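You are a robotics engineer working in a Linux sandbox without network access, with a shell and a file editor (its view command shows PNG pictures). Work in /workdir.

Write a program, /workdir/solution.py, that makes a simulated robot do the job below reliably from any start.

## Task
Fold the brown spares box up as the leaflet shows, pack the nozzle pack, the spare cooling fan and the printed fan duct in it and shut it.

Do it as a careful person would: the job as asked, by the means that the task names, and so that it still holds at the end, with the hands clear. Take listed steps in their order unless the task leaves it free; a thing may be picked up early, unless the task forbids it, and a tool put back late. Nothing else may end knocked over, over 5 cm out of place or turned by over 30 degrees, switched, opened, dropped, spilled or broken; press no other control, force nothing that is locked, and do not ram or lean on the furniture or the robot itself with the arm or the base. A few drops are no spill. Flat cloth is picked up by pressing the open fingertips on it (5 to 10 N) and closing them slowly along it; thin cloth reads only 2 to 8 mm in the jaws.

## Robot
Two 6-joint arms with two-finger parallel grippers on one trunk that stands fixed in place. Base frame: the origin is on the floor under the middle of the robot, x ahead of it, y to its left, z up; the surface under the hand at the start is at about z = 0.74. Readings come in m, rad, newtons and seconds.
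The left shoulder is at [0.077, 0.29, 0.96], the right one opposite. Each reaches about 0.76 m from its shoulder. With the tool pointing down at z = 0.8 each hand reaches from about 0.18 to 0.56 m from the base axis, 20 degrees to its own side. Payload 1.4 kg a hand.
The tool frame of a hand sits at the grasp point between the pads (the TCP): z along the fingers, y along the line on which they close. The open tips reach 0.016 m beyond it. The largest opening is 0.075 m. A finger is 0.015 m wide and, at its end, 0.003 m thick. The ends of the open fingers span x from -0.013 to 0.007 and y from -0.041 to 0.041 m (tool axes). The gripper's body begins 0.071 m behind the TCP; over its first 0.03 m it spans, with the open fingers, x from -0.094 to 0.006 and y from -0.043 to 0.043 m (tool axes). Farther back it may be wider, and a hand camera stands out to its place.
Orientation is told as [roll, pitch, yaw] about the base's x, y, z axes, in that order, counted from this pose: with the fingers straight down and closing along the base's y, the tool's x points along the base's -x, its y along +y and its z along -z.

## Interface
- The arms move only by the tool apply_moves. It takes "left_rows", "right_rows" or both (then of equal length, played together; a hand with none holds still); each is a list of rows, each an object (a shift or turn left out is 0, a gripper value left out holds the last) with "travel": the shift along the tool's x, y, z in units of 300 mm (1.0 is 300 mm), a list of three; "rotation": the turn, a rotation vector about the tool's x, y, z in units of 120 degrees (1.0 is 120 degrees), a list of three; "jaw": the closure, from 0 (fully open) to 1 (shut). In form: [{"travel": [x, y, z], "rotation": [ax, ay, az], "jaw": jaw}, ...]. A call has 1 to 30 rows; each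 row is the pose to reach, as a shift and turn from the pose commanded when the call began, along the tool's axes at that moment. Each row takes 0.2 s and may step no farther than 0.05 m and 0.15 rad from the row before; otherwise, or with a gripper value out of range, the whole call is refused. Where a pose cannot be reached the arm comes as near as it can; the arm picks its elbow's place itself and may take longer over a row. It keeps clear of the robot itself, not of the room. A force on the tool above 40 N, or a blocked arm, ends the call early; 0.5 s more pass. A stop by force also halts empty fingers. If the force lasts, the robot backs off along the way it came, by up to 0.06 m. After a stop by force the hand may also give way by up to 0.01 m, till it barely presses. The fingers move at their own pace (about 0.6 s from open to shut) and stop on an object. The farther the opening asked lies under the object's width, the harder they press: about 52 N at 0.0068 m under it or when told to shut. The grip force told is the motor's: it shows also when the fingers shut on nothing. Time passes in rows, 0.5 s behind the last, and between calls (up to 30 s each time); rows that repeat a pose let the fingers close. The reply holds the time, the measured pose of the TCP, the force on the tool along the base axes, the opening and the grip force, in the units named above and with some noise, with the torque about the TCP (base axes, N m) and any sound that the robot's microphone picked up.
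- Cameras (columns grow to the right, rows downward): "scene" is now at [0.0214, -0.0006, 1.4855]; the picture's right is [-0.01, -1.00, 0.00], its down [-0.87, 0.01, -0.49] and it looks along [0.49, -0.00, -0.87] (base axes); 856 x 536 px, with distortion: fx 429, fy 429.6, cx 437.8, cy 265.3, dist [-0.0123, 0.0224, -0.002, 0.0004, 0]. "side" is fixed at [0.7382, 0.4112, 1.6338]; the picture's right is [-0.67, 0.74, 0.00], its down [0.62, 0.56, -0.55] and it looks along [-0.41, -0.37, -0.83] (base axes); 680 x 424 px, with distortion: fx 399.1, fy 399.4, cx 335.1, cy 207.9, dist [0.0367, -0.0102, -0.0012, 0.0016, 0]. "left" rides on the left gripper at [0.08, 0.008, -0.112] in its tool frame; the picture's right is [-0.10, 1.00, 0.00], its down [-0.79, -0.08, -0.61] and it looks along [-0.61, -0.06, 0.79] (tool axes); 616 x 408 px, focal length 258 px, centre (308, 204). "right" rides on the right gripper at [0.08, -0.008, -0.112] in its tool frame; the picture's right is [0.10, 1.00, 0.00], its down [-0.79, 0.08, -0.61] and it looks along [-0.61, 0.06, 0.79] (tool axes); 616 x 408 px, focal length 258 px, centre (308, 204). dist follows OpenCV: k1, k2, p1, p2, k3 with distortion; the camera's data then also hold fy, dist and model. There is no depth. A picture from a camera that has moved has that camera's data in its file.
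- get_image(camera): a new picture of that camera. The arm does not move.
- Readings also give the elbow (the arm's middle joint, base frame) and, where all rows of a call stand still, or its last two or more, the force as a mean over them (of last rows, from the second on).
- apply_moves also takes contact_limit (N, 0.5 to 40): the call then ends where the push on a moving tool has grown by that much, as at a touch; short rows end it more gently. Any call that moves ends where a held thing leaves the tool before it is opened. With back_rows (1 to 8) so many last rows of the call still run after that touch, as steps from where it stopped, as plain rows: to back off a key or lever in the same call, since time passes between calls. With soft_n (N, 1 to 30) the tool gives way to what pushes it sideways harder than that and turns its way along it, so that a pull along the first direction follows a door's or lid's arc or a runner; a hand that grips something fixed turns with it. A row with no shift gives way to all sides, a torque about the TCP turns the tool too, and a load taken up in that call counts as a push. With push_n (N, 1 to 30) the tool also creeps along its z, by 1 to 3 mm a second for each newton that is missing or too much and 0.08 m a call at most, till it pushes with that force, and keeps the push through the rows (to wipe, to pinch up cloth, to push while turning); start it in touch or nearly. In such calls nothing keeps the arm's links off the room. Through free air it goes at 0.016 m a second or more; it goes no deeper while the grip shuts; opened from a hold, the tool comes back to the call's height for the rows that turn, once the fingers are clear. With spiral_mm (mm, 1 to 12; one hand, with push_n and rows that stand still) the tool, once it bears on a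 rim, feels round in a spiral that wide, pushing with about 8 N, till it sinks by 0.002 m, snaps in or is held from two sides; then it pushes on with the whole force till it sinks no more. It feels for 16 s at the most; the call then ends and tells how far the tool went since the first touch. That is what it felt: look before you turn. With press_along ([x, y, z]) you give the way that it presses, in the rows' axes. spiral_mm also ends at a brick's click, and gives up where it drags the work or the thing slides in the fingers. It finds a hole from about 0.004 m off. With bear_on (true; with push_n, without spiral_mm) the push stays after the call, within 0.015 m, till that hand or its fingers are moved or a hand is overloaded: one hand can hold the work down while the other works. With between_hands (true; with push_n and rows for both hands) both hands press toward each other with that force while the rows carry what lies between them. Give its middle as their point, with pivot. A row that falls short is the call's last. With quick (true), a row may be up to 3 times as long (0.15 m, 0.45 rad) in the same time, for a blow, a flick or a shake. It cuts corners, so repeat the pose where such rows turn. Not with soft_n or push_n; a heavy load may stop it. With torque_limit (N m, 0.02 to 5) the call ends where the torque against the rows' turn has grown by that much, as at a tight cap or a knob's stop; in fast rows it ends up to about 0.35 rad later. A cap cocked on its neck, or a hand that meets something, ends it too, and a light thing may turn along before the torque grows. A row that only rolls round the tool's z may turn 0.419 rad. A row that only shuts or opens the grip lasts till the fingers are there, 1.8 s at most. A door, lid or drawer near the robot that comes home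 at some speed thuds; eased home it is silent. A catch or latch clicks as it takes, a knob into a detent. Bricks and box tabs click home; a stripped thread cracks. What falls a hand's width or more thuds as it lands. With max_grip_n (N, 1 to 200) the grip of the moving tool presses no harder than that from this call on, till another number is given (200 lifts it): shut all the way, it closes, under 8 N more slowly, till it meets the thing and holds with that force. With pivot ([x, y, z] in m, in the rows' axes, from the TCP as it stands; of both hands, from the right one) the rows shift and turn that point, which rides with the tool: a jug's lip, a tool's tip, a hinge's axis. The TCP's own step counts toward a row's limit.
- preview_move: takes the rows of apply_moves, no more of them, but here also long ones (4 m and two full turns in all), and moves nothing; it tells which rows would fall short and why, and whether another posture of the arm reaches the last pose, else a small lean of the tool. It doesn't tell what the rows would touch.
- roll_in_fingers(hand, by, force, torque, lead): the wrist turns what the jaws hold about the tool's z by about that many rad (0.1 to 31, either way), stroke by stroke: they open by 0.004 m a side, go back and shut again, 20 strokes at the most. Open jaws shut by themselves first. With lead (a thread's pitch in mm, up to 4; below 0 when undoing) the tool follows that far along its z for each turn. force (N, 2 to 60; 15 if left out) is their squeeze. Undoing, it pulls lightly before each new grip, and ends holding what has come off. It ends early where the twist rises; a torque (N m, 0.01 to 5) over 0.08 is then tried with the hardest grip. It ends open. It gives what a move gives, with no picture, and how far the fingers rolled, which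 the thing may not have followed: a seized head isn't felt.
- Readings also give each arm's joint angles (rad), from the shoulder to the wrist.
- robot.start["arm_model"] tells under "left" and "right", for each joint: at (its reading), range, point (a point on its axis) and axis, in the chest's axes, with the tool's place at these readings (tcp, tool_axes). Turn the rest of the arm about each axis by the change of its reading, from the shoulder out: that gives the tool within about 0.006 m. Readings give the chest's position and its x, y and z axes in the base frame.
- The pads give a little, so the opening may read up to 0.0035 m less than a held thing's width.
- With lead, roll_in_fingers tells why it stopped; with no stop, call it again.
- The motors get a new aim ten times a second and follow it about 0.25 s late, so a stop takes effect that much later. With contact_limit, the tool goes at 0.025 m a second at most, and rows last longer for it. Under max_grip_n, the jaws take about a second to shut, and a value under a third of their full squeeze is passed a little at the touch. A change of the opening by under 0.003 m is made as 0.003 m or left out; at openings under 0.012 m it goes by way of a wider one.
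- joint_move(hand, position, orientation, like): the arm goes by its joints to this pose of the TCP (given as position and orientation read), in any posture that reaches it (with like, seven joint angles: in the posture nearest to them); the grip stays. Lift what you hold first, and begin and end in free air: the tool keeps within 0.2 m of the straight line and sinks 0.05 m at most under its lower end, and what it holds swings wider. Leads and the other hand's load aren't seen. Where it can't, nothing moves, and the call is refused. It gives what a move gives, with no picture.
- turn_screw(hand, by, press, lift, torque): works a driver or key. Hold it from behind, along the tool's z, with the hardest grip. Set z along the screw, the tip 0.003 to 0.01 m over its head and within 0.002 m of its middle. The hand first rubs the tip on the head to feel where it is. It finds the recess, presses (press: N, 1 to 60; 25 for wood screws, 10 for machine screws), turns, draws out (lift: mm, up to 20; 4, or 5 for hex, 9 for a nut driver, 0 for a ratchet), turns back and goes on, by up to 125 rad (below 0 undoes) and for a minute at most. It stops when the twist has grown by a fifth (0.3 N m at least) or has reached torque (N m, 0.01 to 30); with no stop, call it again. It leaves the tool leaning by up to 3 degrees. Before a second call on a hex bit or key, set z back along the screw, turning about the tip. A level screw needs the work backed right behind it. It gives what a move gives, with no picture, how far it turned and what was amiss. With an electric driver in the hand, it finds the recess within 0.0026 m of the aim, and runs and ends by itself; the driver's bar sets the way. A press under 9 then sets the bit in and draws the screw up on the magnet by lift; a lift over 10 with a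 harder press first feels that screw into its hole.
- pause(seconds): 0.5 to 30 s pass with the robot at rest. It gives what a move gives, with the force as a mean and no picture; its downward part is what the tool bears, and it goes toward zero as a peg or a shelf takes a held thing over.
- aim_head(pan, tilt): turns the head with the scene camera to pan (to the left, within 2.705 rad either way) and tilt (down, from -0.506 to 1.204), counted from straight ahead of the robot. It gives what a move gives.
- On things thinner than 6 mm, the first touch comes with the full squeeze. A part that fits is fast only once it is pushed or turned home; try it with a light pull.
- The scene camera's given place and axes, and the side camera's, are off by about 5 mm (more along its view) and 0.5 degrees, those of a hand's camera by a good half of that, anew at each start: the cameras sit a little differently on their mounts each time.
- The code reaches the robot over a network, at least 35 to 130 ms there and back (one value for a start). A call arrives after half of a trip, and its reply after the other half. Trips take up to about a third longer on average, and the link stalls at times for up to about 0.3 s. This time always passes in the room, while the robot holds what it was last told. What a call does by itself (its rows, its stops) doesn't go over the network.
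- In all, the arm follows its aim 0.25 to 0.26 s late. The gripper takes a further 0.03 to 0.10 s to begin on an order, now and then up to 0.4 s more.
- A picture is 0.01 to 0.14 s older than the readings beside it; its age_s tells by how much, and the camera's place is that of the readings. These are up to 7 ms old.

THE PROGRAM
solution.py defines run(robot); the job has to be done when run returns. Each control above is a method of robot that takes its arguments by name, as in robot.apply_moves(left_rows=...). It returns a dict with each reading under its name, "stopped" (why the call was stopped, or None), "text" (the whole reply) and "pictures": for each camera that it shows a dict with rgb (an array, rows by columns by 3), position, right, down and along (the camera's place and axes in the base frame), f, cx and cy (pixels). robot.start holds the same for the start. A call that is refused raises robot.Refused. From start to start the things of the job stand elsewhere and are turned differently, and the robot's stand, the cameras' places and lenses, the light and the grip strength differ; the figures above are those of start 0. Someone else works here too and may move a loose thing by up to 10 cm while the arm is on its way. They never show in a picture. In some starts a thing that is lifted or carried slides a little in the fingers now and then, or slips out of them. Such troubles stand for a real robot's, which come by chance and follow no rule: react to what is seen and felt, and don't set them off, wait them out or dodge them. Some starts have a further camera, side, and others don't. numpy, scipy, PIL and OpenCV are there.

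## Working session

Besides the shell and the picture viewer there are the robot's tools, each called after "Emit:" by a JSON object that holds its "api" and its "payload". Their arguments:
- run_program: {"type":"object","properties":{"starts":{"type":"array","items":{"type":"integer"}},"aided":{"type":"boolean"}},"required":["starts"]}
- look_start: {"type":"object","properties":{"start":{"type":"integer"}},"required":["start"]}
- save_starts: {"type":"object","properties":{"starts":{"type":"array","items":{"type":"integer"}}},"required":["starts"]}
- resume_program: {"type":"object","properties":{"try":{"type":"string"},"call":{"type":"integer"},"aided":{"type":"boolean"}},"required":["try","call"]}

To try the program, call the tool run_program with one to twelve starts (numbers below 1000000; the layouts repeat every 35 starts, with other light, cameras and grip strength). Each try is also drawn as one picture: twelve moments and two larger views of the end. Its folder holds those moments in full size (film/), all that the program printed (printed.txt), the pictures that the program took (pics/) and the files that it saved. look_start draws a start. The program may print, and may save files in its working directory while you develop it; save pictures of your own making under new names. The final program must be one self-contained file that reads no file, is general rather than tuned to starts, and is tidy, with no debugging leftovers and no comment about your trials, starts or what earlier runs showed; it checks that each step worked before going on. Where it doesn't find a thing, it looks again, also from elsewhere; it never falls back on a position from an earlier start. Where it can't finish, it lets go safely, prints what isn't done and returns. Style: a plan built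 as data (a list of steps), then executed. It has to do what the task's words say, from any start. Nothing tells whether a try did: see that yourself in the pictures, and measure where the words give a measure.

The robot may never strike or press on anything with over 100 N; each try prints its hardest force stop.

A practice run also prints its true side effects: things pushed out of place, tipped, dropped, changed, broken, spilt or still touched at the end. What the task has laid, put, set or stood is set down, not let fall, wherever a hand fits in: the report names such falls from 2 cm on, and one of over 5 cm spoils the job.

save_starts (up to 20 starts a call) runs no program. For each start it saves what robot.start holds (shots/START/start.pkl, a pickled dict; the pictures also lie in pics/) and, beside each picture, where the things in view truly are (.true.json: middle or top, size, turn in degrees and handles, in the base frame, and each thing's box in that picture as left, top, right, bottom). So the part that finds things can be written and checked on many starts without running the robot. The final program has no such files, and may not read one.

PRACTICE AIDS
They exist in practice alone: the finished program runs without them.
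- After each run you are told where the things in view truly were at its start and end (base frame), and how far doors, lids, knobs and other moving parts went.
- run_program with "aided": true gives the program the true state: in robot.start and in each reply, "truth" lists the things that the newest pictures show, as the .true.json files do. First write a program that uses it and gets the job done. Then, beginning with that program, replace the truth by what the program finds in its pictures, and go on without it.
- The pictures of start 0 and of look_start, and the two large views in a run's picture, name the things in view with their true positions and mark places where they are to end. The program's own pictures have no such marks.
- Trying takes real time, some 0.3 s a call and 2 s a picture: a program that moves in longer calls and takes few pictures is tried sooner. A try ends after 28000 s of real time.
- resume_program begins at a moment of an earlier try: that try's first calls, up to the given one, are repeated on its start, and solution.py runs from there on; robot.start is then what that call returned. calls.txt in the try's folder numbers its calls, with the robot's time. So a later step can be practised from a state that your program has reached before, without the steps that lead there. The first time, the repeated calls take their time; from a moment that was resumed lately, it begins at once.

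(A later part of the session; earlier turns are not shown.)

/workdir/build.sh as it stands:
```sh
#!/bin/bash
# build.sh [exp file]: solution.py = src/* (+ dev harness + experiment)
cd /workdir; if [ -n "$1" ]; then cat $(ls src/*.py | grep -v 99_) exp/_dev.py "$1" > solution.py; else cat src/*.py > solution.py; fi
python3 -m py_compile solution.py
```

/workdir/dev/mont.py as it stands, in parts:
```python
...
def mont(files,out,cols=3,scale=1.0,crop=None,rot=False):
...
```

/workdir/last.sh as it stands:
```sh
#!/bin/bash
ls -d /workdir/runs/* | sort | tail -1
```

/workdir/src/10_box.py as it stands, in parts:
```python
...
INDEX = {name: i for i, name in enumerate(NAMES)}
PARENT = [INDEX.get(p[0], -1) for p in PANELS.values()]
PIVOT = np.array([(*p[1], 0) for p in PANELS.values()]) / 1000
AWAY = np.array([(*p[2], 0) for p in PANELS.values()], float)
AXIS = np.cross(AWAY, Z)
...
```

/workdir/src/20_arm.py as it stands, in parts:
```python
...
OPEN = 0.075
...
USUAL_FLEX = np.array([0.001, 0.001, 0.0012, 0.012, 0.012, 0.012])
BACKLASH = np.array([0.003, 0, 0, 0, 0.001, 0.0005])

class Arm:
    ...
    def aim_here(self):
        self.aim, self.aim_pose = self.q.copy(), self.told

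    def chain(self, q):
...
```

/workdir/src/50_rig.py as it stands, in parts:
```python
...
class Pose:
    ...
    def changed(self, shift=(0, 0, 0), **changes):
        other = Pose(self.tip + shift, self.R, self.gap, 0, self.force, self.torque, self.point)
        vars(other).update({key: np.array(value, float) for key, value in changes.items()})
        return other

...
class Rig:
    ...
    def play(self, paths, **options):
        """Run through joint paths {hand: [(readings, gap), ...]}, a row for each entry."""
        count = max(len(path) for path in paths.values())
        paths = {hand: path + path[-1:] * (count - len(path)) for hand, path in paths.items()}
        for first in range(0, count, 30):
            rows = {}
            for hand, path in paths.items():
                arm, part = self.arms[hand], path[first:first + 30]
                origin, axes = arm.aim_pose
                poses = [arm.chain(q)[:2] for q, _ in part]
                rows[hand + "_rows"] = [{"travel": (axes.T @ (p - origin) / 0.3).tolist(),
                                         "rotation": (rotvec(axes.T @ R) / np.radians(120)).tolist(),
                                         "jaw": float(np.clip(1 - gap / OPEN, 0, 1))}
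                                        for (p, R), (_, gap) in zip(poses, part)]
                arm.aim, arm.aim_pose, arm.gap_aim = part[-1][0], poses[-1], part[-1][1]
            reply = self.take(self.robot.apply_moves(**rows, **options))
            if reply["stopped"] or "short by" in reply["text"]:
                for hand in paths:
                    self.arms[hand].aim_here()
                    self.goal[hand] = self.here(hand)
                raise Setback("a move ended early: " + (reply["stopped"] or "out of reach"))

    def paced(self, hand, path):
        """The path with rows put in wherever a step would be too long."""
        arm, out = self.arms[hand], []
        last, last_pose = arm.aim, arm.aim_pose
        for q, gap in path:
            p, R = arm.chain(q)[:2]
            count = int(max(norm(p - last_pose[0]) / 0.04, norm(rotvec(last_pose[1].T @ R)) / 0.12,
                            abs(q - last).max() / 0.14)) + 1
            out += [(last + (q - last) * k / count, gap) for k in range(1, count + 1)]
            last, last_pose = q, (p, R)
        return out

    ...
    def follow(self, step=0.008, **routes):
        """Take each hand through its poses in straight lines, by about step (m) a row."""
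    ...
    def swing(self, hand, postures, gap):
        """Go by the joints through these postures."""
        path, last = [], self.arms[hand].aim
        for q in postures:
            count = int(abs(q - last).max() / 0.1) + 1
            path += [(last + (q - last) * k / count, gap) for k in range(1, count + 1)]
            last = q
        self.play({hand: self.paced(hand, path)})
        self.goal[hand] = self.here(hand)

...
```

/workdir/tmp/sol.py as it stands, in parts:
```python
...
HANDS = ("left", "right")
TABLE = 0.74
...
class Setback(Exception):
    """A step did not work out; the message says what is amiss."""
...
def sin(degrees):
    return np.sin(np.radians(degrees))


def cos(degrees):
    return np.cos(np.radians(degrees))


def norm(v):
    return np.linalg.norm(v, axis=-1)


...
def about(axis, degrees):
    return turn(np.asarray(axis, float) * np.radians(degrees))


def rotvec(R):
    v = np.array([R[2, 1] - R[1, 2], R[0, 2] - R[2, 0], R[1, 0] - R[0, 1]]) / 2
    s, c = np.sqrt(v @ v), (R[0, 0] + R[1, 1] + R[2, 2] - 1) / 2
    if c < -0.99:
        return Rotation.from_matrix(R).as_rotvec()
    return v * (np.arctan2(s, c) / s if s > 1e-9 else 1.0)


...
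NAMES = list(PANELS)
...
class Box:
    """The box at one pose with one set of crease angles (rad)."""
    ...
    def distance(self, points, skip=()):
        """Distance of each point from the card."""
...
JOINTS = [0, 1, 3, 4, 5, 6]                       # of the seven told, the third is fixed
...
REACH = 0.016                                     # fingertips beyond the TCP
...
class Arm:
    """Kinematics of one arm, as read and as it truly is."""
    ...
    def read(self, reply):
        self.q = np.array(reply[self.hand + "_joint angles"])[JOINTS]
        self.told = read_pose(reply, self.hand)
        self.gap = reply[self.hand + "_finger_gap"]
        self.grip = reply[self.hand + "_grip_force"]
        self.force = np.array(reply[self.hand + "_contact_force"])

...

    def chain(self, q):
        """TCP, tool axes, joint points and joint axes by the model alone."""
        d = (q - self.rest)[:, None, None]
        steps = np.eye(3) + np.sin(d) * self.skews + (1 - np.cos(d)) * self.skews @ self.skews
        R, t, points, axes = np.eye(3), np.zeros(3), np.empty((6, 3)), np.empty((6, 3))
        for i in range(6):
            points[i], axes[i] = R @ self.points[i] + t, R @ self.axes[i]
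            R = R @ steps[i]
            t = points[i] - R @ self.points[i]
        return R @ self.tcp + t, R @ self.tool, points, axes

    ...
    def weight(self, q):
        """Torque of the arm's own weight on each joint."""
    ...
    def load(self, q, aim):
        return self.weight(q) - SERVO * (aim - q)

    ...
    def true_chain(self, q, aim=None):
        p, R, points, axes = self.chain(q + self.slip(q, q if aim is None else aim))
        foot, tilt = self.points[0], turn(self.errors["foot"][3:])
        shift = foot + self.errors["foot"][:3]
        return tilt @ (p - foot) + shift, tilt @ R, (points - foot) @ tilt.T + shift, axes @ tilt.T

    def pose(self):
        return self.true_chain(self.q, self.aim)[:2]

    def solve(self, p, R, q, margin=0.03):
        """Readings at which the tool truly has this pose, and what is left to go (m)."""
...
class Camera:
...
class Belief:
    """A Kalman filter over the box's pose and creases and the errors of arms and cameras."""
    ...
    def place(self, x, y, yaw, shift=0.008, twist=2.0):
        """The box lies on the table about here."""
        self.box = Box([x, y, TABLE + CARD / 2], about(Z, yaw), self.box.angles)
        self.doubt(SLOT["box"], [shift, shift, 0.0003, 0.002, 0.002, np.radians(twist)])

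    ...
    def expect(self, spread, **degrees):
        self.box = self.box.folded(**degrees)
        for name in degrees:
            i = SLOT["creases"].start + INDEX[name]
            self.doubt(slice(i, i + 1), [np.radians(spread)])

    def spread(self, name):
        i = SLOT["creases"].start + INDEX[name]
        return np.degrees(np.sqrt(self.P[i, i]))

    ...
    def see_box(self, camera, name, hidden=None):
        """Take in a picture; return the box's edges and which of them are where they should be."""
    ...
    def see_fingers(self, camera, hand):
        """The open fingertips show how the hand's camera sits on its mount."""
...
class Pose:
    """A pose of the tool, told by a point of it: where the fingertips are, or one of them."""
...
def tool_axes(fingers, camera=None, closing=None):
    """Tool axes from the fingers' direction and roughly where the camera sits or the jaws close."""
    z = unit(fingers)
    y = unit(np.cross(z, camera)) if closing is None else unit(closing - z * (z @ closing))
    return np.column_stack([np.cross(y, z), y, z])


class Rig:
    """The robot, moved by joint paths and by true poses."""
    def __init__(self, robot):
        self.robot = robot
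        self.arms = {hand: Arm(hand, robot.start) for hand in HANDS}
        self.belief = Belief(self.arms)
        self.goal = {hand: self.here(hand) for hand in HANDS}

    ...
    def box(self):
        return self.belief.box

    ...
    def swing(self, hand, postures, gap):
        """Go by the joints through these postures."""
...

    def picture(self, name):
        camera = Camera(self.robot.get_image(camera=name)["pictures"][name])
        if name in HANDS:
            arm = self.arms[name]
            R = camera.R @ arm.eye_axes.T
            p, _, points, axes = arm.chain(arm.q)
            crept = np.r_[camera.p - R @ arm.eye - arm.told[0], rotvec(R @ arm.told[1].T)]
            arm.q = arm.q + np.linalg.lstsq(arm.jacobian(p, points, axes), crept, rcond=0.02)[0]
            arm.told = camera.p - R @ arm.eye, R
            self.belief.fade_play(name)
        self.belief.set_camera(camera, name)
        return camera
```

View /workdir/tmp/a.png

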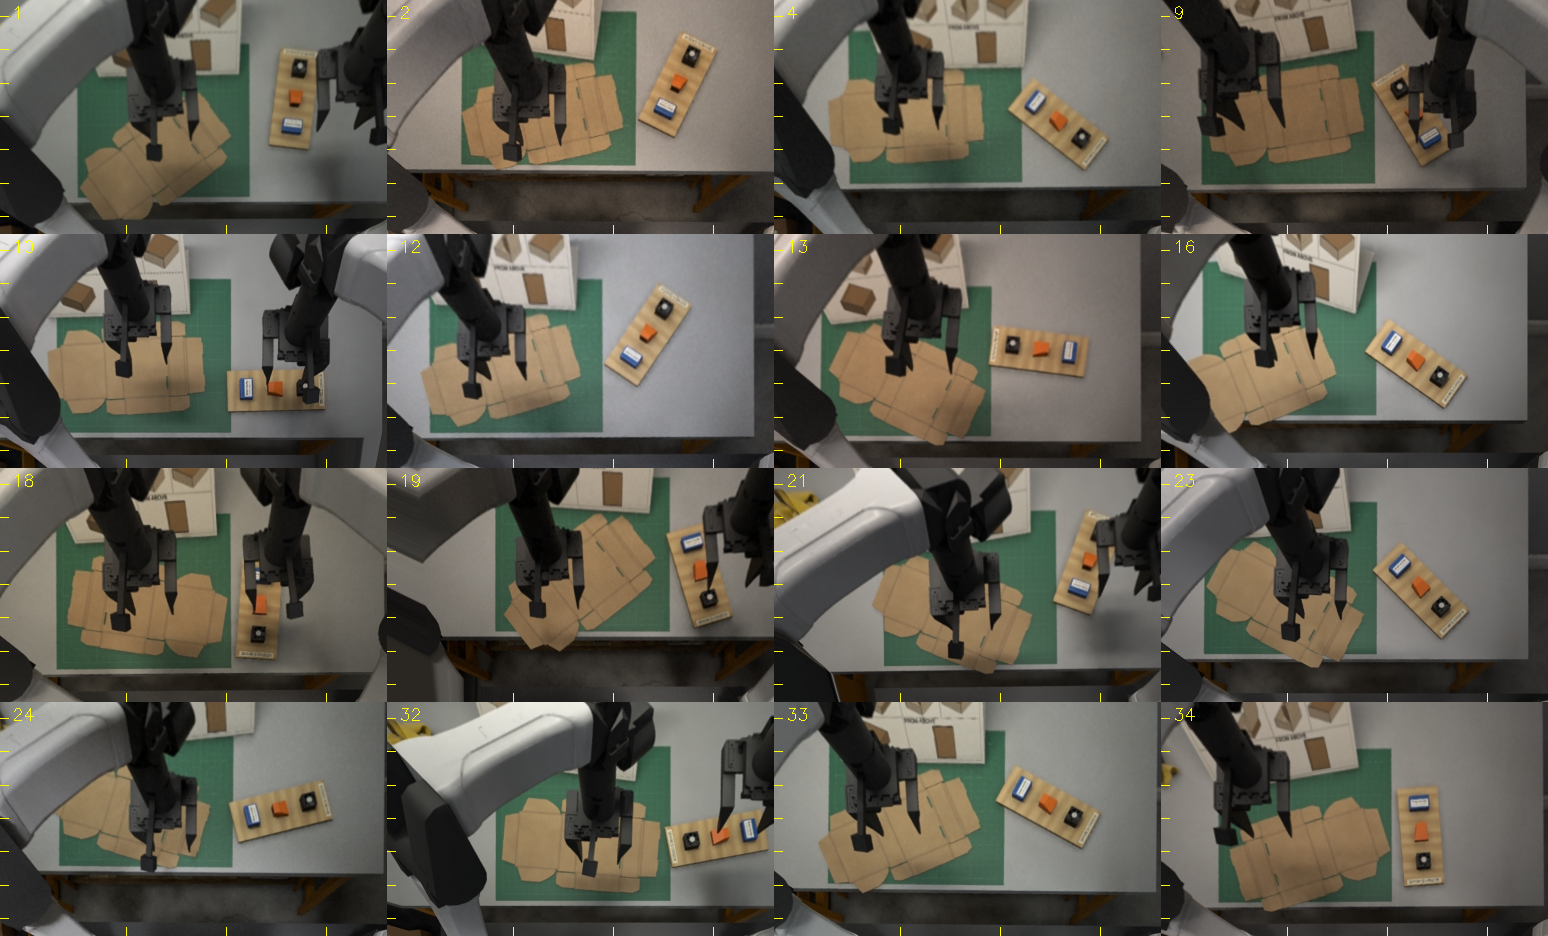

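```bash
cd /workdir && cat > src/45_room.py <<'E'
# ---------------------------------------------------------------- keeping clear

def hand_balls():
    """Balls that fill the hand: centre with the jaws shut, side that it opens to, radius."""
    rows = []
    for depth in (0.0015, 0.010, 0.020, 0.032, 0.046, 0.060, 0.074):
        r = np.interp(depth, (0, 0.026, 0.046, 0.066), (0.003, 0.007, 0.015, 0.024)) / 2
        for x in np.linspace(0.007 - r, r - 0.005 - 0.93 * depth, 2 + int(depth / 0.012)):
            rows += [(x, side * r, REACH - depth, side, r) for side in (-1, 1)]
    rows += [(x, y, -0.087, 0, 0.017) for x in (-0.079, -0.056, -0.032, -0.009) for y in (-0.03, 0, 0.03)]
    rows += [(-0.044, 0, -0.115, 0, 0.033), (-0.044, 0, -0.15, 0, 0.033)]
    rows += [(0.08, 0, -0.112, 0, 0.022), (0.045, 0, -0.122, 0, 0.012), (0.015, 0, -0.122, 0, 0.012)]
    rows = np.array(rows)
    return rows[:, :3], rows[:, 3], rows[:, 4]


HAND_BALLS, HAND_SIDES, HAND_RADII = hand_balls()
RADII = np.r_[HAND_RADII, 0.036, 0.036, np.full(9, 0.045)]
FINGER_BALLS = np.r_[HAND_SIDES != 0, np.zeros(11, bool)]


def balls(arm, q, gap):
    """Centres of the balls that fill hand and arm."""
    p, R, at, axes = arm.true_chain(q)
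    hand = (HAND_BALLS + np.outer(HAND_SIDES, Y) * gap / 2) @ R.T + p
    return np.vstack([hand, at[4], at[4] + 0.025 * axes[4], np.linspace(at[3], at[2], 6),
                      np.linspace(at[2], at[1], 5)[1:4]])


def block_distance(points, middle, axes, half):
    beyond = abs((points - middle) @ axes) - half
    return norm(np.maximum(beyond, 0)) + np.minimum(beyond.max(-1), 0)


PLATFORM = np.array([-0.06, 0, 0.86]), np.eye(3), np.array([0.2, 0.42, 0.03])


class Room:
    """What the arms have to keep clear of."""

    def __init__(self, arms):
        self.arms, self.blocks = arms, {"platform": PLATFORM}
        self.dice = np.random.default_rng(0)

    def clearance(self, hand, q, gap, box=None, other=None):
        """Least room round the arm; without a box, the fingers may touch the table."""
        points = balls(self.arms[hand], q, gap)
        room = points[:, 2] - TABLE + (FINGER_BALLS if box is None else 0)
        for block in self.blocks.values():
            room = np.minimum(room, block_distance(points, *block))
        if box is not None:
            room = np.minimum(room, box.distance(points))
        if other is not None:
            room = np.minimum(room, (norm(points[:, None] - other) - RADII).min(1) - 0.015)
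        return (room - RADII).min()

    def route(self, hand, first, last, gap, box, other, margin=0.025):
        """Postures that lead from first to last through free air."""
        arm = self.arms[hand]
        ends = [self.clearance(hand, q, gap, box, other) - 0.002 for q in (first, last)]

        def free(a, b):
            for share in self.dice.permutation(np.linspace(0, 1, int(abs(b - a).max() / 0.03) + 2)):
                q = a + (b - a) * share
                wanted = min(margin, *(room + 0.03 * abs(q - end).max() for room, end in zip(ends, (first, last))))
                if self.clearance(hand, q, gap, box, other) < wanted:
                    return False
            return True

        def raised(q, lift):
            p, R = arm.true_chain(q)[:2]
            return arm.solve(p + lift, R, q)[0]

        if free(first, last):
            return [last]
        for attempt in range(60):
            lifts = Z * (0.04 + 0.02 * min(attempt, 6)) + self.dice.normal(size=(2, 3)) * 0.05 * (attempt > 4)
            a, b = raised(first, lifts[0]), raised(last, lifts[1])
            middle = raised((a + b) / 2, Z * 0.05 + self.dice.normal(size=3) * 0.06) if attempt > 15 else (a + b) / 2
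            if free(first, a) and free(b, last) and free(a, middle) and free(middle, b):
                return [a, middle, b, last]
        raise Setback(f"the {hand} arm finds no free way")

    def hides(self, eye, points):
        """Which points an arm hides from the eye."""
        hidden = np.zeros(len(points), bool)
        length = norm(points - eye)
        rays = (points - eye) / length[:, None]
        for arm in self.arms.values():
            centres = balls(arm, arm.q, arm.gap) - eye
            ahead = rays @ centres.T
            inside = norm(centres) ** 2 - ahead ** 2 < (1.2 * RADII + 0.004) ** 2
            hidden |= (inside & (ahead > RADII) & (ahead < length[:, None]) & (norm(centres) > 1.6 * RADII)
                       & (norm(centres) > 0.045)).any(1)
        return hidden


E
python3 - <<'E'
import re
s=open('/workdir/src/50_rig.py').read()
s=s.replace("""        self.belief = Belief(self.arms)
""","""        self.belief, self.room = Belief(self.arms), Room(self.arms)
""")
s=s.replace("""    def picture(self, name):""","""    def other_balls(self, hand):
        other = self.arms[HANDS[hand == "left"]]
        return balls(other, other.q, other.gap)

    def posture(self, hand, pose):
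        \"\"\"Readings that reach the pose, or None.\"\"\"
        arm = self.arms[hand]
        bearing = np.arctan2(*(pose.p - arm.points[0])[1::-1])
        for seed in (arm.q, arm.facing(bearing)):
            q, short = arm.solve(pose.p, pose.R, seed)
            if short < 0.001:
                return q
        return None

    def go(self, hand, pose):
        \"\"\"Bring the hand to the pose through free air.\"\"\"
        q = self.posture(hand, pose)
        if q is None:
            raise Setback(f"the {hand} arm does not reach")
        self.go_to_posture(hand, q, pose.gap)
        self.goal[hand] = pose

    def go_to_posture(self, hand, q, gap):
        arm = self.arms[hand]
        way = self.room.route(hand, arm.aim, q, max(gap, arm.gap), self.box, self.other_balls(hand))
        self.swing(hand, way, gap)

    def look(self, name):
        return self.belief.see_box(self.picture(name), name, self.room.hides)

    def picture(self, name):""")
open('/workdir/src/50_rig.py','w').write(s)
s=open('/workdir/src/20_arm.py').read()
s=s.replace("""    def chain(self, q):""","""    def facing(self, bearing):
        \"\"\"An easy posture with the arm turned this way (rad).\"\"\"
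        here = np.arctan2(*np.cross(self.axes[1], Z)[1::-1])
        first = self.rest[0] + (bearing - here) * np.sign(self.axes[0, 2])
        return np.array([first, 0.4, 1.4, 1.3, 1.57, 0.0])

    def chain(self, q):""")
open('/workdir/src/20_arm.py','w').write(s)
E
cat > exp/_dev.py <<'E'


# ================================================================ DEV HARNESS
import os, pickle, time, traceback
TRUTH={'left side':'sideL','right side':'sideR','left front ear':'fearL','right front ear':'fearR','left back ear':'bearL','right back ear':'bearR','front wall':'front','wall top':'top','inner wall':'inner','back wall':'back','lid':'lid','left lid wing':'wingL','right lid wing':'wingR','lid flap':'flap','':'box','nozzle pack':'pack','spare cooling fan':'fan','printed fan duct':'duct'}
def log(*a):
    with open('log.txt','a') as f: print(*a,file=f)
def fm(v,k=1,d=0): return ','.join(f'{x*k:.{d}f}' for x in np.ravel(v))
class Spy:
    def __init__(s,robot):
        s.r=robot; s.start=robot.start; s.Refused=robot.Refused; s.n=0; s.truth={}; s.fresh={}; s.note(robot.start); s.t=0; s.hook=None
    def note(s,r):
        s.t=r.get('t',0) or getattr(s,'t',0); s.reply=r
        if 'truth' in r:
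            s.fresh={}
            for t in r['truth']:
                n=TRUTH.get(t['name'].replace('brown spares box','').strip())
                if n: s.truth[n]=s.fresh[n]=t
        return r
    def __getattr__(s,name):
        def call(**k):
            s.n+=1; r=s.note(getattr(s.r,name)(**k))
            ex=[l for l in r.get('text','').split('\n') if l and not l.startswith(('left_','right_','t:','chest','head','left joints','right joints'))]
            if ex and name!='get_image': log('    >>',s.n,' '.join(ex)[:200])
            return r
        return call
def plain(rig):
    B=rig.belief
    return dict(n=rig.robot.n,box=(B.box.p,B.box.R,B.box.angles),scene=B.scene,P=B.P,seen=B.seen_at,blocks=rig.room.blocks,truth=rig.robot.truth,
        arms={h:dict(vars(a)) for h,a in rig.arms.items()},goal={h:dict(vars(g)) for h,g in rig.goal.items()},extra=getattr(rig,'extra',{}))
def mark(rig,name):
    pickle.dump(plain(rig),open(f'mark_{name}.pkl','wb')); log(f'== mark {name} call {rig.robot.n} t={rig.robot.t:.0f}')
def restore(robot,path):
    import glob
    run,name=path.split(':'); d=pickle.load(open(glob.glob(f'/workdir/runs/{run}_*')[0]+f'/mark_{name}.pkl','rb'))
    rig=Rig.__new__(Rig); rig.robot=robot; robot.n=d['n']; robot.truth={**d['truth'],**robot.truth}; rig.arms={}; rig.goal={}
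    for h in HANDS:
        a=Arm.__new__(Arm); vars(a).update(d['arms'][h]); rig.arms[h]=a
        g=Pose.__new__(Pose); vars(g).update(d['goal'][h]); rig.goal[h]=g
    B=rig.belief=Belief(rig.arms); B.box=Box(*d['box']); B.scene=d['scene']; B.P=d['P']; B.seen_at=d['seen']
    rig.room=Room(rig.arms); rig.room.blocks=d['blocks']; rig.extra=d['extra']
    return rig
def show(rig,tag='',hands=''):
    s=rig.robot; b=rig.box; o=f'{s.n:3d} {tag}'
    for h in hands:
        h={'l':'left','r':'right'}[h]; a=rig.arms[h]; g=rig.goal[h]; me=rig.here(h,g.point)
        o+=f" {h[0]}:{fm(b.R.T@(me.tip-b.p),1e3)} e {fm(b.R.T@(me.tip-g.tip),1e3)} dR {fm(np.degrees(b.R.T@rotvec(me.R@g.R.T)))} F {fm(b.R.T@a.force)} g{a.gap*1e3:.0f}/{a.grip:.0f} |"
    t=s.fresh.get('box')
    if t: o+=f" box {fm(b.R.T@(np.array(t['centre'])-b.p),1e3)} y{t['yaw']-b.yaw:.0f} t{t['tilt']}"
    log(o,' '.join(f"{n}={t['now']:.0f}" for n,t in s.fresh.items() if 'now' in t and abs(t['now'])>0.7))
def beliefs(rig):
    log('    belief',' '.join(f"{n}={rig.box[n]:.0f}±{rig.belief.spread(n):.0f}" for n in NAMES[1:] if abs(rig.box[n])>.7 or rig.belief.spread(n)>1))
def cheat(rig,spread=2):
    rig.belief.expect(spread,**{n:t['now'] for n,t in rig.robot.fresh.items() if 'now' in t and (abs(t['now'])>.5 or abs(rig.box[n])>.5)})
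def overlay(rig,name,edges,ok):
    im=edges.camera.image.astype(np.uint8)[...,::-1].copy()
    for (u,v),k in zip(edges.uv,ok): cv2.circle(im,(int(u*8),int(v*8)),6,(0,255,0) if k else (0,0,255),-1,cv2.LINE_AA,3)
    os.makedirs('ov',exist_ok=True); cv2.imwrite(f'ov/{rig.robot.n:03d}_{name}.png',im)
def peek(rig,name):
    if name in HANDS: a=rig.box.R.T@(rig.here(name).tip-rig.box.p)
    e,ok=rig.look(name); overlay(rig,name,e,ok)
    d=fm(rig.box.R.T@(rig.here(name).tip-rig.box.p)-a,1e3,1) if name in HANDS else ''
    log(f'    look {rig.robot.n} {name} {ok.sum()}/{len(ok)} {d}')
def snap(rig,name='scene'): rig.robot.get_image(camera=name)
def runner(f,state=None):
    def run(robot):
        spy=Spy(robot); rig=restore(spy,state) if state else Rig(spy)
        try: f(rig)
        except Exception as e:
            log('EXC',repr(e),' < '.join(f'{x.name}:{x.lineno}' for x in traceback.extract_tb(e.__traceback__)[:0:-1])); show(rig,'end','lr'); snap(rig)
    return run
def dev_start(rig):
    """truth-aided start: place the box, calibrate both hands"""
    t=rig.robot.truth['box']; rig.belief.place(*t['centre'][:2],t['yaw'],0.002,0.6)
    rig.room.blocks['leaflet']=(np.array([t['centre'][0]+0.28,t['centre'][1]+.05,TABLE+.13]),np.eye(3),np.array([.08,.22,.135]))
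    for h in HANDS: rig.belief.see_fingers(Camera(rig.robot.start['pictures'][h]),h)
def park(rig,h):
    a=rig.arms[h]; s=1 if h=='left' else -1
    rig.go(h,Pose([0.30,s*0.48,0.98],tool_axes(-Z,camera=np.array([-1,-s*.6,0]))))
def calibrate(rig,h,views):
    for (x,y,z),yaw,tilt in views:
        R=rig.box.R@about(Z,yaw)@about(X,tilt[0])@about(Y,tilt[1])@tool_axes(-Z,camera=-X)
        try: rig.go(h,Pose(rig.box.at(x,y,z),R))
        except Setback as e: log('   skip',e); continue
        peek(rig,h)
E
cat > exp/e0.py <<'E'
def main(rig):
    dev_start(rig)
    park(rig,'right')
    calibrate(rig,'left',[((0,60,150),0,(0,0)),((0,180,90),20,(25,0)),((20,-60,70),-30,(-30,0)),((0,60,60),-80,(0,-15)),((30,200,50),0,(-25,-15))])
    park(rig,'left'); peek(rig,'scene')
    calibrate(rig,'right',[((-20,-80,150),30,(0,-20)),((0,-120,70),50,(25,-10)),((-40,0,70),80,(-25,-20)),((-30,-100,50),0,(20,0)),((-40,-20,60),90,(20,-25))])
    park(rig,'right'); peek(rig,'scene'); show(rig,'','lr'); mark(rig,'cal')
run=runner(main)
E
./build.sh exp/e0.py && cp solution.py tmp/sol.py && python3 - <<'E'
import sys,pickle; sys.path.insert(0,'tmp')
from sol import *
s=pickle.load(open('shots/0/start.pkl','rb'))
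for h in HANDS:
    a=Arm(h,s)
    for b in (-.5,0,.7):
        p,R,*_=a.chain(a.facing(b)); print(h,b,np.round(np.arctan2(*(p-a.points[0])[1::-1]),2),np.round(p,2),np.round(R[:,2],2),np.round(R[:,0],2))
E
```

```text
left -0.5 -0.5 [0.36 0.14 0.96] [ 0.04 -0.02 -1.  ] [-0.88  0.48 -0.04]
left 0 -0.0 [0.4  0.3  0.96] [ 0.04 -0.   -1.  ] [-1.   -0.   -0.04]
left 0.7 0.7 [0.32 0.52 0.96] [ 0.03  0.03 -1.  ] [-0.76 -0.64 -0.04]
right -0.5 -0.5 [ 0.36 -0.46  0.96] [ 0.04 -0.02 -1.  ] [-0.88  0.48 -0.04]
right 0 0.0 [ 0.4  -0.3   0.96] [ 0.04  0.   -1.  ] [-1.   -0.   -0.04]
right 0.7 0.7 [ 0.32 -0.08  0.96] [ 0.03  0.03 -1.  ] [-0.76 -0.64 -0.04]
```

Emit:
{"api": "run_program", "payload": {"starts": [0], "aided": true}}

```text
start 0: the program ran to its end; ended at 49 s after 25 calls; force stops 0; side effects: none; picture: runs/021_start0/film.png
truly, at the start (base frame, m): brown spares box middle [0.389, 0.134, 0.741], turned -5.0 degrees; nozzle pack middle [0.34, -0.228, 0.758], turned 111.0 degrees; brown spares box inside top [0.389, 0.136, 0.743], turned -5.0 degrees; spare cooling fan middle [0.499, -0.167, 0.759], turned 111.0 degrees; printed fan duct middle [0.42, -0.198, 0.759], turned 111.0 degrees; spares order board middle [0.424, -0.196, 0.744], turned 111.0 degrees; brown spares box left side middle [0.278, 0.144, 0.741], turned to -0.0 degrees (shut 90.0, open 0.0); brown spares box left front ear middle [0.27, 0.049, 0.741], turned to -0.0 degrees (shut 90.0, open 0.0); brown spares box left back ear middle [0.286, 0.237, 0.741], turned to 0.0 degrees (shut 90.0, open 0.0); brown spares box front wall middle [0.381, 0.041, 0.741], turned to -0.0 degrees (shut 90.0, open 0.0); brown spares box back wall middle [0.397, 0.228, 0.741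], turned to -0.0 degrees (shut 90.0, open 0.0); brown spares box inner wall middle [0.376, -0.014, 0.741], turned to 0.0 degrees (shut 90.0, open 0.0); brown spares box wall top middle [0.379, 0.013, 0.741], turned to -0.0 degrees (shut 90.0, open 0.0); brown spares box left lid wing middle [0.305, 0.327, 0.741], turned to 0.0 degrees (shut 90.0, open 0.0); brown spares box right side middle [0.5, 0.125, 0.741], turned to -0.0 degrees (shut 90.0, open 0.0); brown spares box lid middle [0.404, 0.316, 0.741], turned to -0.0 degrees (shut 90.0, open 0.0)
truly, at the end (base frame, m): brown spares box middle [0.389, 0.134, 0.741], turned -5.0 degrees; nozzle pack middle [0.34, -0.228, 0.758], turned 111.0 degrees; brown spares box inside top [0.389, 0.136, 0.743], turned -5.0 degrees; spare cooling fan middle [0.499, -0.167, 0.759], turned 111.0 degrees; printed fan duct middle [0.42, -0.198, 0.759], turned 111.0 degrees; brown spares box lid flap middle [0.411, 0.4, 0.741], turned to 0.0 degrees (shut 90.0, open 0.0); brown spares box left lid wing middle [0.305, 0.327, 0.741], turned to 0.0 degrees (shut 90.0, open 0.0); brown spares box lid middle [0.404, 0.316, 0.741], turned to -0.0 degrees (shut 90.0, open 0.0); brown spares box left back ear middle [0.286, 0.237, 0.741], turned to 0.0 degrees (shut 90.0, open 0.0); brown spares box right lid wing middle [0.505, 0.31, 0.741], turned to 0.0 degrees (shut 90.0, open 0.0); brown spares box back wall middle [0.397, 0.228, 0.741], turned to -0.0 degrees (shut 90.0, open 0.0); spares order board middle [0.424, -0.196, 0.744], turned 111.0 degrees; brown spares box right back ear middle [0.507, 0.218, 0.741], turned to 0.0 degrees (shut 90.0, open 0.0); brown spares box left side middle [0.278, 0.144, 0.741], turned to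 -0.0 degrees (shut 90.0, open 0.0); yellow towel middle [0.625, 0.639, 0.765], its own corners [[0.655, 0.739, 0.748], [0.555, 0.658, 0.741], [0.599, 0.518, 0.743], [0.674, 0.686, 0.755]], 20% lying open
truly, parts that move: brown spares box left side turns from 90 (shut) to 0 (open) degrees: -0 at the start, -0 to -0 on the way, -0 at the end; brown spares box left front ear turns from 90 (shut) to 0 (open) degrees: -0 at the start, -0 to -0 on the way, -0 at the end; brown spares box left back ear turns from 90 (shut) to 0 (open) degrees: 0 at the start, 0 to 0 on the way, 0 at the end; brown spares box front wall turns from 90 (shut) to 0 (open) degrees: -0 at the start, -0 to -0 on the way, -0 at the end; brown spares box back wall turns from 90 (shut) to 0 (open) degrees: -0 at the start, -0 to -0 on the way, -0 at the end; brown spares box inner wall turns from 90 (shut) to 0 (open) degrees: 0 at the start, 0 to 0 on the way, 0 at the end; brown spares box wall top turns from 90 (shut) to 0 (open) degrees: -0 at the start, -0 to -0 on the way, -0 at the end; brown spares box left lid wing turns from 90 (shut) to 0 (open) degrees: 0 at the start, 0 to 0 on the way, 0 at the end
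```

```bash
cd /workdir && cat > v.sh <<'E'
#!/bin/bash
# v.sh [cols] [scale] [dir]: log + montage of the newest run
d=$(/workdir/last.sh); echo $d; cat $d/log.txt; tail -3 $d/printed.txt
f=$(ls $d/${3:-pics}/*.png 2>/dev/null | grep -v /000_); [ -n "$f" ] && python3 /workdir/dev/mont.py $f -c ${1:-3} -s ${2:-0.8} --crop 180 130 560 400
E
./v.sh 4 0.6 ov
```

```text
/workdir/runs/021_start0
    look 3 left 195/200 2.6,3.3,3.9
    look 5 left 111/112 3.2,-3.1,-0.1
    look 7 left 106/129 0.0,1.1,0.8
    look 9 left 156/181 -1.2,-0.8,-0.2
    look 11 left 167/201 3.4,-0.4,2.0
    look 13 scene 349/362 
    look 15 right 222/231 4.5,-0.0,2.1
    look 17 right 244/272 1.7,-1.7,3.6
    look 19 right 165/171 -0.5,0.1,-0.2
    look 21 right 216/262 -1.4,-0.8,-0.5
    look 23 right 183/188 2.1,0.1,2.6
    look 25 scene 351/362 
 25  l:-115,336,236 e 2,-2,-2 dR -0,0,-1 F -0,1,-1 g75/0 | r:-37,-620,238 e 2,-1,-1 dR 0,-0,0 F 1,1,-0 g75/0 | box 0,1,-0 y-0 t0 
== mark cal call 25 t=48
```

View /workdir/tmp/a.png

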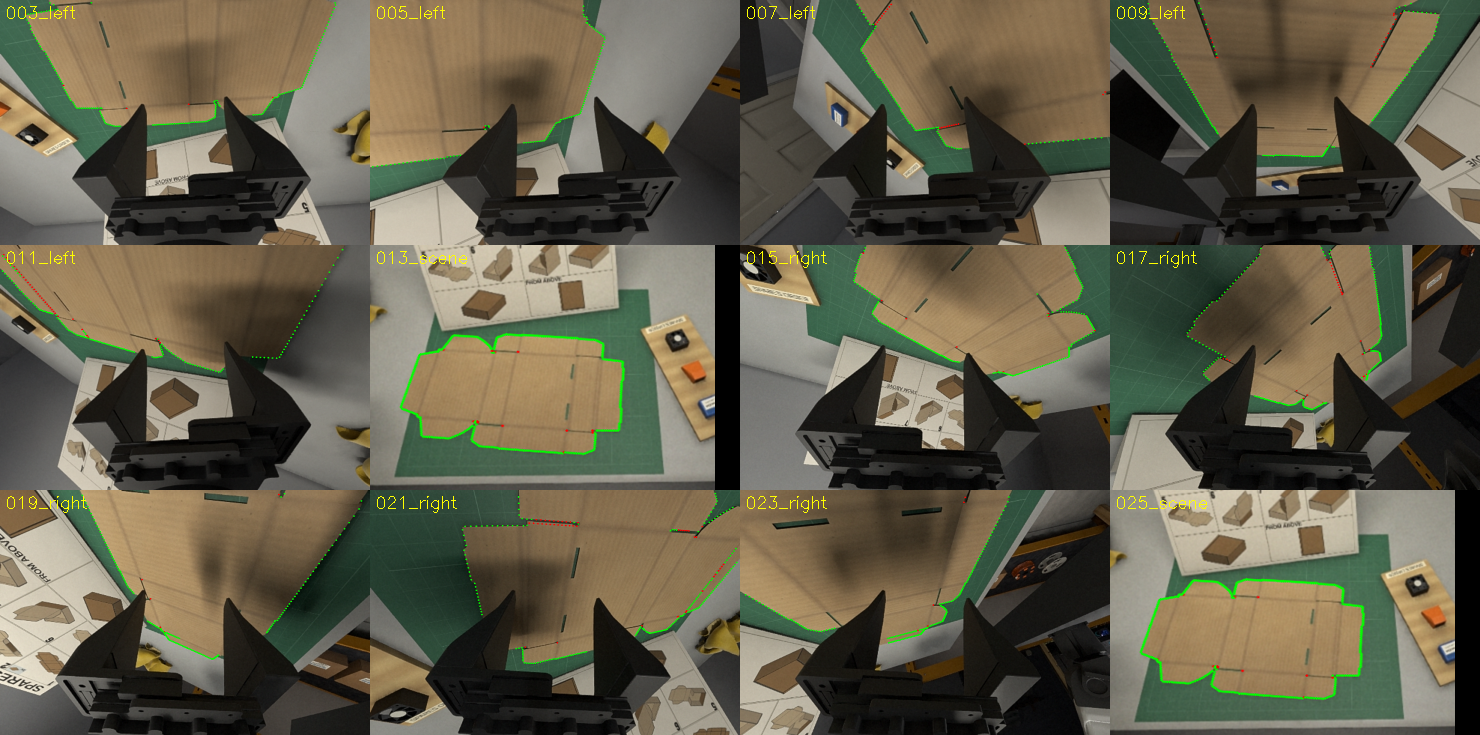

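```bash
cd /workdir && python3 - <<'E'
import pickle,numpy as np,sys
sys.path.insert(0,'tmp')
from sol import *
log=pickle.load(open('runs/020_start30/log.pkl','rb')); st=pickle.load(open('shots/30/start.pkl','rb'))
for h in HANDS:
    a=Arm(h,st); E=[];D=[];W=[]
    for p,l in zip(log,log[1:]):
        if l[0]!='go': continue
        d=l[4]['qc'][h]-p[4]['qc'][h]
        if abs(d).max()<1e-6: continue
        q=np.array(l[1][h+'_joint angles'])[JOINTS]; E.append(l[4]['qc'][h]-q); D.append(d); W.append(a.weight(q))
    E=np.array(E)*1e3;D=np.array(D);W=np.array(W)
    for j in range(6):
        k=abs(D[:,j])>.03; A=np.c_[np.ones(k.sum()),np.sign(D[k,j]),W[k,j]]
        c=np.linalg.lstsq(A,E[k,j],rcond=None)[0]; print(h,j,k.sum(),'const,sign,weight',np.round(c,1),'rms',round(E[k,j].std(),1),'->',round((E[k,j]-A@c).std(),1),'W',np.round([W[k,j].mean(),W[k,j].std()],1))
E
```

```text
left 0 65 const,sign,weight [0.6 3.3 0. ] rms 3.8 -> 2.0 W [0. 0.]
left 1 78 const,sign,weight [ 4.   6.4 -0.4] rms 6.7 -> 2.9 W [8.4 1.9]
left 2 77 const,sign,weight [-12.5   3.9   2.7] rms 6.0 -> 4.7 W [4.6 0.4]
left 3 76 const,sign,weight [-0.8  4.3 -0.8] rms 6.1 -> 4.3 W [0.4 0.2]
left 4 75 const,sign,weight [-0.3  3.6 -3.4] rms 4.5 -> 2.4 W [0.  0.2]
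left 5 74 const,sign,weight [ 8.0000000e-01  4.3000000e+00 -1.6169697e+06] rms 5.4 -> 3.3 W [-0.  0.]
right 0 72 const,sign,weight [0.3 3.2 0. ] rms 3.6 -> 1.7 W [0. 0.]
right 1 70 const,sign,weight [10.1  7.  -1.2] rms 8.0 -> 5.0 W [10.5  1.6]
right 2 76 const,sign,weight [18.9  1.5 -3.3] rms 9.3 -> 9.0 W [4.8 0.3]
right 3 64 const,sign,weight [-1.   1.7 -1.6] rms 6.3 -> 6.0 W [0.2 0.3]
right 4 76 const,sign,weight [-0.7  4.1 -2.1] rms 4.7 -> 2.0 W [-0.   0.2]
right 5 77 const,sign,weight [-5.000000e-01  3.300000e+00 -1.090368e+05] rms 4.0 -> 2.3 W [-0.  0.]
```

```bash
cd /workdir && python3 - <<'E'
s=open('src/20_arm.py').read()
s=s.replace("""BACKLASH = np""","""FRICTION = np.array([0.0032, 0.0062, 0.0055, 0.004, 0.0038, 0.0038])    # rad by which a joint trails
BACKLASH = np""")
s=s.replace("""        self.aim, self.aim_pose = self.q.copy(), self.told
""","""        self.wanted, self.lead = self.q.copy(), np.zeros(6)
        self.aim, self.aim_pose = self.q.copy(), self.told

    def aim_for(self, q):
        \"\"\"Aim so that the joints get to q against their friction; return the pose to ask for.\"\"\"
        self.lead = np.clip(self.lead + 2.5 * (q - self.wanted), -FRICTION, FRICTION)
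        self.wanted, self.aim = q, np.clip(q + self.lead, self.limits[0] + 0.005, self.limits[1] - 0.005)
        self.aim_pose = self.chain(self.aim)[:2]
        return self.aim_pose
""")
open('src/20_arm.py','w').write(s)
s=open('src/50_rig.py').read()
s=s.replace("poses = [arm.chain(q)[:2] for q, _ in part]","poses = [arm.aim_for(q) for q, _ in part]")
s=s.replace("arm.aim, arm.aim_pose, arm.gap_aim = part[-1][0], poses[-1], part[-1][1]","arm.gap_aim = part[-1][1]")
s=s.replace("last, last_pose = arm.aim, arm.aim_pose","last, last_pose = arm.wanted, arm.chain(arm.wanted)")
s=s.replace("norm(p - last_pose[0]) / 0.04,","norm(p - last_pose[0]) / 0.036,").replace("@ R)) / 0.12,","@ R)) / 0.11,")
s=s.replace("path, last = [], self.arms[hand].aim","path, last = [], self.arms[hand].wanted").replace("route(hand, arm.aim,","route(hand, arm.wanted,")
open('src/50_rig.py','w').write(s)
s=open('src/10_box.py').read()
s+='''class Crease:
    """A place on a crease, with angles counted from the plane of the panel that it hangs on."""

    def __init__(self, box, name, along=0.0):
        i = INDEX[name]
        parent = box.turns[PARENT[i]]
        self.axis, self.out, self.up = parent @ AXIS[i], parent @ AWAY[i], parent[:, 2]
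        self.origin = box.turns[i] @ (PIVOT[i] + abs(AXIS[i]) * along / 1000) + box.shifts[i]

    def way(self, angle):
        return self.out * cos(angle) + self.up * sin(angle)

    def at(self, radius, angle=0.0, above=0.0):
        """A point (mm) of the panel when it stands at this angle."""
        return self.origin + (self.way(angle) * radius + self.way(angle + 90) * above) / 1000

    def astride(self, angle, inner, pitch=0.0):
        """Tool axes with the hand out along the panel and the finger `inner` on its inner face."""
        z, y = -self.way(angle), inner * self.way(angle + 90)
        return np.column_stack([np.cross(y, z), y, z]) @ about(Y, pitch)


'''
open('src/10_box.py','w').write(s)
E
cat >> exp/_dev.py <<'E'
def remark(rig):
    for a in rig.arms.values():
        if not hasattr(a,'wanted'): a.wanted=a.aim; a.lead=np.zeros(6)
def pinch(rig,h,name,L,inner,d=24,along=0,upto=(30,50,70),press=18,pitch=0,bite=3,t0=0):
    H=h[0]; c=Crease(rig.box,name,along)
    def pose(th,extra,F=0,share=0,lift=0):
        u,n=d+L*cos(th),L*sin(th)-2.8*cos(th)
        al=np.degrees(np.arctan2(n,u)); g=np.hypot(u,n)/1000
        R=c.astride(90+al,inner,pitch); f=-c.up*F
        return Pose(c.at(-d,0,1.4+lift),R,min(OPEN,g+extra/1000),inner,f,np.cross(c.way(al)*g*share,f))
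    rig.go(h,pose(t0,8,lift=25)); peek(rig,h); c=Crease(rig.box,name,along)
    rig.follow(**{h:[pose(t0,8,lift=3),pose(t0,8,lift=-1)]},step=.004); show(rig,'down',H)
    rig.follow(**{h:pose(t0,8,press,.35)}); show(rig,'press',H)
    rig.follow(**{h:pose(t0,-bite,press,.2)},step=.002); show(rig,'bite',H)
    last=t0
    for th in upto:
        rig.follow(**{h:[pose(t,-bite,press) for t in np.linspace(last,th,6)[1:]]},step=.004); show(rig,f'roll{th}',H); last=th
    g=rig.goal[h]
    rig.follow(**{h:g.changed(gap=OPEN)},step=.004); show(rig,'open',H)
    rig.follow(**{h:[g.changed(gap=OPEN,force=(0,0,0)),g.changed(c.up*.05,gap=OPEN,force=(0,0,0))]}); show(rig,'off',H)
def bend(rig,h,name,L,inner,to,along=0,pitch=0,depth=14,lean0=35,stops=(),gap=.03):
    H=h[0]; c=Crease(rig.box,name,along); th=rig.box[name]; a0=max(th,lean0)
    r=L-depth
    rig.go(h,Pose(c.at(r,th)+c.way(a0)*.04,c.astride(a0,inner,pitch),.05)); peek(rig,h); beliefs(rig); c=Crease(rig.box,name,along); th=rig.box[name]; a0=max(th,lean0)
    rig.follow(**{h:Pose(c.at(r,th,3),c.astride(a0,inner,pitch),gap)},step=.005); show(rig,'astride',H)
    rig.follow(**{h:Pose(c.at(r,a0),c.astride(a0,inner,pitch),0)},step=.003); show(rig,'grip',H)
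    last=a0
    for t in (*stops,to):
        rig.follow(**{h:[Pose(c.at(r,a),c.astride(a,inner,pitch),0) for a in np.linspace(last,t,8)[1:]]}); show(rig,f'bend{t}',H); last=t
    rig.follow(**{h:[Pose(c.at(r,a),c.astride(a,inner,pitch),0.0) for a in np.linspace(to,max(lean0,to*.6),8)[1:]]}); show(rig,f'back',H)
    g=rig.goal[h]; rig.follow(**{h:[g.changed(gap=.03),g.changed(-g.R[:,2]*.04,gap=.03)]}); show(rig,'free',H); cheat(rig)
E
cat > exp/e1.py <<'E'
def main(rig):
    remark(rig)
    pinch(rig,'left','flap',39.8,-1,d=26,upto=(15,30,50,70,90))
    cheat(rig); mark(rig,'up')
    for to in (100,120,145):
        bend(rig,'left','flap',39.8,-1,to)
run=runner(main,'021:cal')
E
./build.sh exp/e1.py
```

```text
(no output)
```

Emit:
{"api": "resume_program", "payload": {"try": "021_start0", "call": 25, "aided": true}}

```text
start 0: the program ran to its end; ended at 71 s after 13 calls; force stops 0; side effects: none; picture: runs/022_start0/film.png
truly, at the start (base frame, m): brown spares box middle [0.389, 0.134, 0.741], turned -5.0 degrees; nozzle pack middle [0.34, -0.228, 0.758], turned 111.0 degrees; brown spares box inside top [0.389, 0.136, 0.743], turned -5.0 degrees; spare cooling fan middle [0.499, -0.167, 0.759], turned 111.0 degrees; printed fan duct middle [0.42, -0.198, 0.759], turned 111.0 degrees; spares order board middle [0.424, -0.196, 0.744], turned 111.0 degrees; brown spares box left side middle [0.278, 0.144, 0.741], turned to -0.0 degrees (shut 90.0, open 0.0); brown spares box left front ear middle [0.27, 0.049, 0.741], turned to -0.0 degrees (shut 90.0, open 0.0); brown spares box left back ear middle [0.286, 0.237, 0.741], turned to 0.0 degrees (shut 90.0, open 0.0); brown spares box front wall middle [0.381, 0.041, 0.741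], turned to -0.0 degrees (shut 90.0, open 0.0); brown spares box back wall middle [0.397, 0.228, 0.741], turned to -0.0 degrees (shut 90.0, open 0.0); brown spares box inner wall middle [0.376, -0.014, 0.741], turned to 0.0 degrees (shut 90.0, open 0.0); brown spares box wall top middle [0.379, 0.013, 0.741], turned to -0.0 degrees (shut 90.0, open 0.0); brown spares box left lid wing middle [0.305, 0.327, 0.741], turned to 0.0 degrees (shut 90.0, open 0.0); brown spares box right side middle [0.5, 0.125, 0.741], turned to -0.0 degrees (shut 90.0, open 0.0); brown spares box lid middle [0.404, 0.316, 0.741], turned to -0.0 degrees (shut 90.0, open 0.0)
truly, at the end (base frame, m): brown spares box middle [0.389, 0.135, 0.742], turned -5.0 degrees; nozzle pack middle [0.34, -0.228, 0.758], turned 111.0 degrees; brown spares box inside top [0.389, 0.136, 0.743], turned -5.0 degrees; spare cooling fan middle [0.499, -0.167, 0.759], turned 111.0 degrees; printed fan duct middle [0.42, -0.198, 0.759], turned 111.0 degrees; brown spares box lid flap middle [0.411, 0.4, 0.745], turned to 9.4 degrees (shut 90.0, open 0.0); brown spares box lid middle [0.404, 0.316, 0.741], turned to 0.0 degrees (shut 90.0, open 0.0); brown spares box right lid wing middle [0.505, 0.311, 0.742], turned to 0.1 degrees (shut 90.0, open 0.0); brown spares box left lid wing middle [0.305, 0.328, 0.742], turned to 0.1 degrees (shut 90.0, open 0.0); brown spares box back wall middle [0.397, 0.228, 0.742], turned to -0.0 degrees (shut 90.0, open 0.0); brown spares box right back ear middle [0.508, 0.218, 0.742], turned to -0.0 degrees (shut 90.0, open 0.0); brown spares box left back ear middle [0.286, 0.237, 0.742], turned to 0.0 degrees (shut 90.0, open 0.0); brown spares box right side middle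 [0.5, 0.126, 0.742], turned to 0.0 degrees (shut 90.0, open 0.0); brown spares box left side middle [0.278, 0.144, 0.742], turned to 0.0 degrees (shut 90.0, open 0.0); box leaflet middle [0.668, 0.182, 0.873], turned -81.0 degrees; brown spares box front wall middle [0.382, 0.041, 0.742], turned to 0.0 degrees (shut 90.0, open 0.0)
truly, parts that move: brown spares box left side turns from 90 (shut) to 0 (open) degrees: -0 at the start, -0 to -0 on the way, 0 at the end; brown spares box left front ear turns from 90 (shut) to 0 (open) degrees: -0 at the start, -0 to -0 on the way, -0 at the end; brown spares box left back ear turns from 90 (shut) to 0 (open) degrees: 0 at the start, 0 to 0 on the way, 0 at the end; brown spares box front wall turns from 90 (shut) to 0 (open) degrees: -0 at the start, -0 to -0 on the way, 0 at the end; brown spares box back wall turns from 90 (shut) to 0 (open) degrees: -0 at the start, -0 to -0 on the way, -0 at the end; brown spares box inner wall turns from 90 (shut) to 0 (open) degrees: 0 at the start, 0 to 0 on the way, 0 at the end; brown spares box wall top turns from 90 (shut) to 0 (open) degrees: -0 at the start, -0 to -0 on the way, -0 at the end; brown spares box left lid wing turns from 90 (shut) to 0 (open) degrees: 0 at the start, 0 to 0.1 on the way, 0.1 at the end
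```

```bash
cd /workdir && ./v.sh 3 0.7 ov
```

```text
/workdir/runs/022_start0
    look 27 left 119/128 -2.2,-3.5,-0.1
 28 down l:-1,222,1 e -1,2,1 dR 0,-0,0 F -0,0,0 g75/0 | box 0,0,-0 y-0 t0 
 29 press l:-1,220,1 e -1,0,-1 dR 0,0,0 F 0,-1,18 g75/0 | box 0,0,1 y-0 t0 
 30 bite l:-1,225,0 e -1,5,-1 dR 0,-0,0 F 2,2,18 g65/9 | box 1,5,1 y-0 t0 
 31 roll15 l:-1,225,1 e -1,5,-0 dR 0,-0,0 F 1,3,15 g64/13 | box 1,5,1 y-0 t0 flap=15
 32 roll30 l:-1,225,1 e -1,5,-0 dR 0,-0,0 F 1,3,17 g62/5 | box 1,5,1 y-0 t0 flap=30
 33 roll50 l:-0,227,3 e -0,7,1 dR 1,-0,0 F 3,2,19 g57/0 | box 1,3,1 y-0 t0 flap=9
 34 roll70 l:0,227,3 e 0,6,2 dR 1,0,0 F -0,2,18 g49/0 | box 1,3,1 y-0 t0 flap=9
 35 roll90 l:0,227,5 e 0,6,3 dR 1,-0,0 F -4,3,21 g43/0 | box 1,3,1 y-0 t0 flap=9
 36 open l:1,234,18 e 1,14,17 dR 4,1,-1 F -1,2,22 g73/0 | box 1,3,1 y-0 t0 flap=9
 37 off l:1,223,53 e 1,3,2 dR 1,0,-0 F 0,0,-2 g75/0 | box 0,1,1 y-0 t0 flap=9
== mark up call 37 t=70
EXC Setback('the left arm does not reach') go:880 < bend:1014 < main:1027
 37 end l:1,223,53 e 1,3,2 dR 1,0,-0 F 0,0,-2 g75/0 | r:-37,-620,238 e 2,-1,-1 dR 0,-0,0 F 2,-0,-0 g75/0 | box 0,1,1 y-0 t0 flap=9
```

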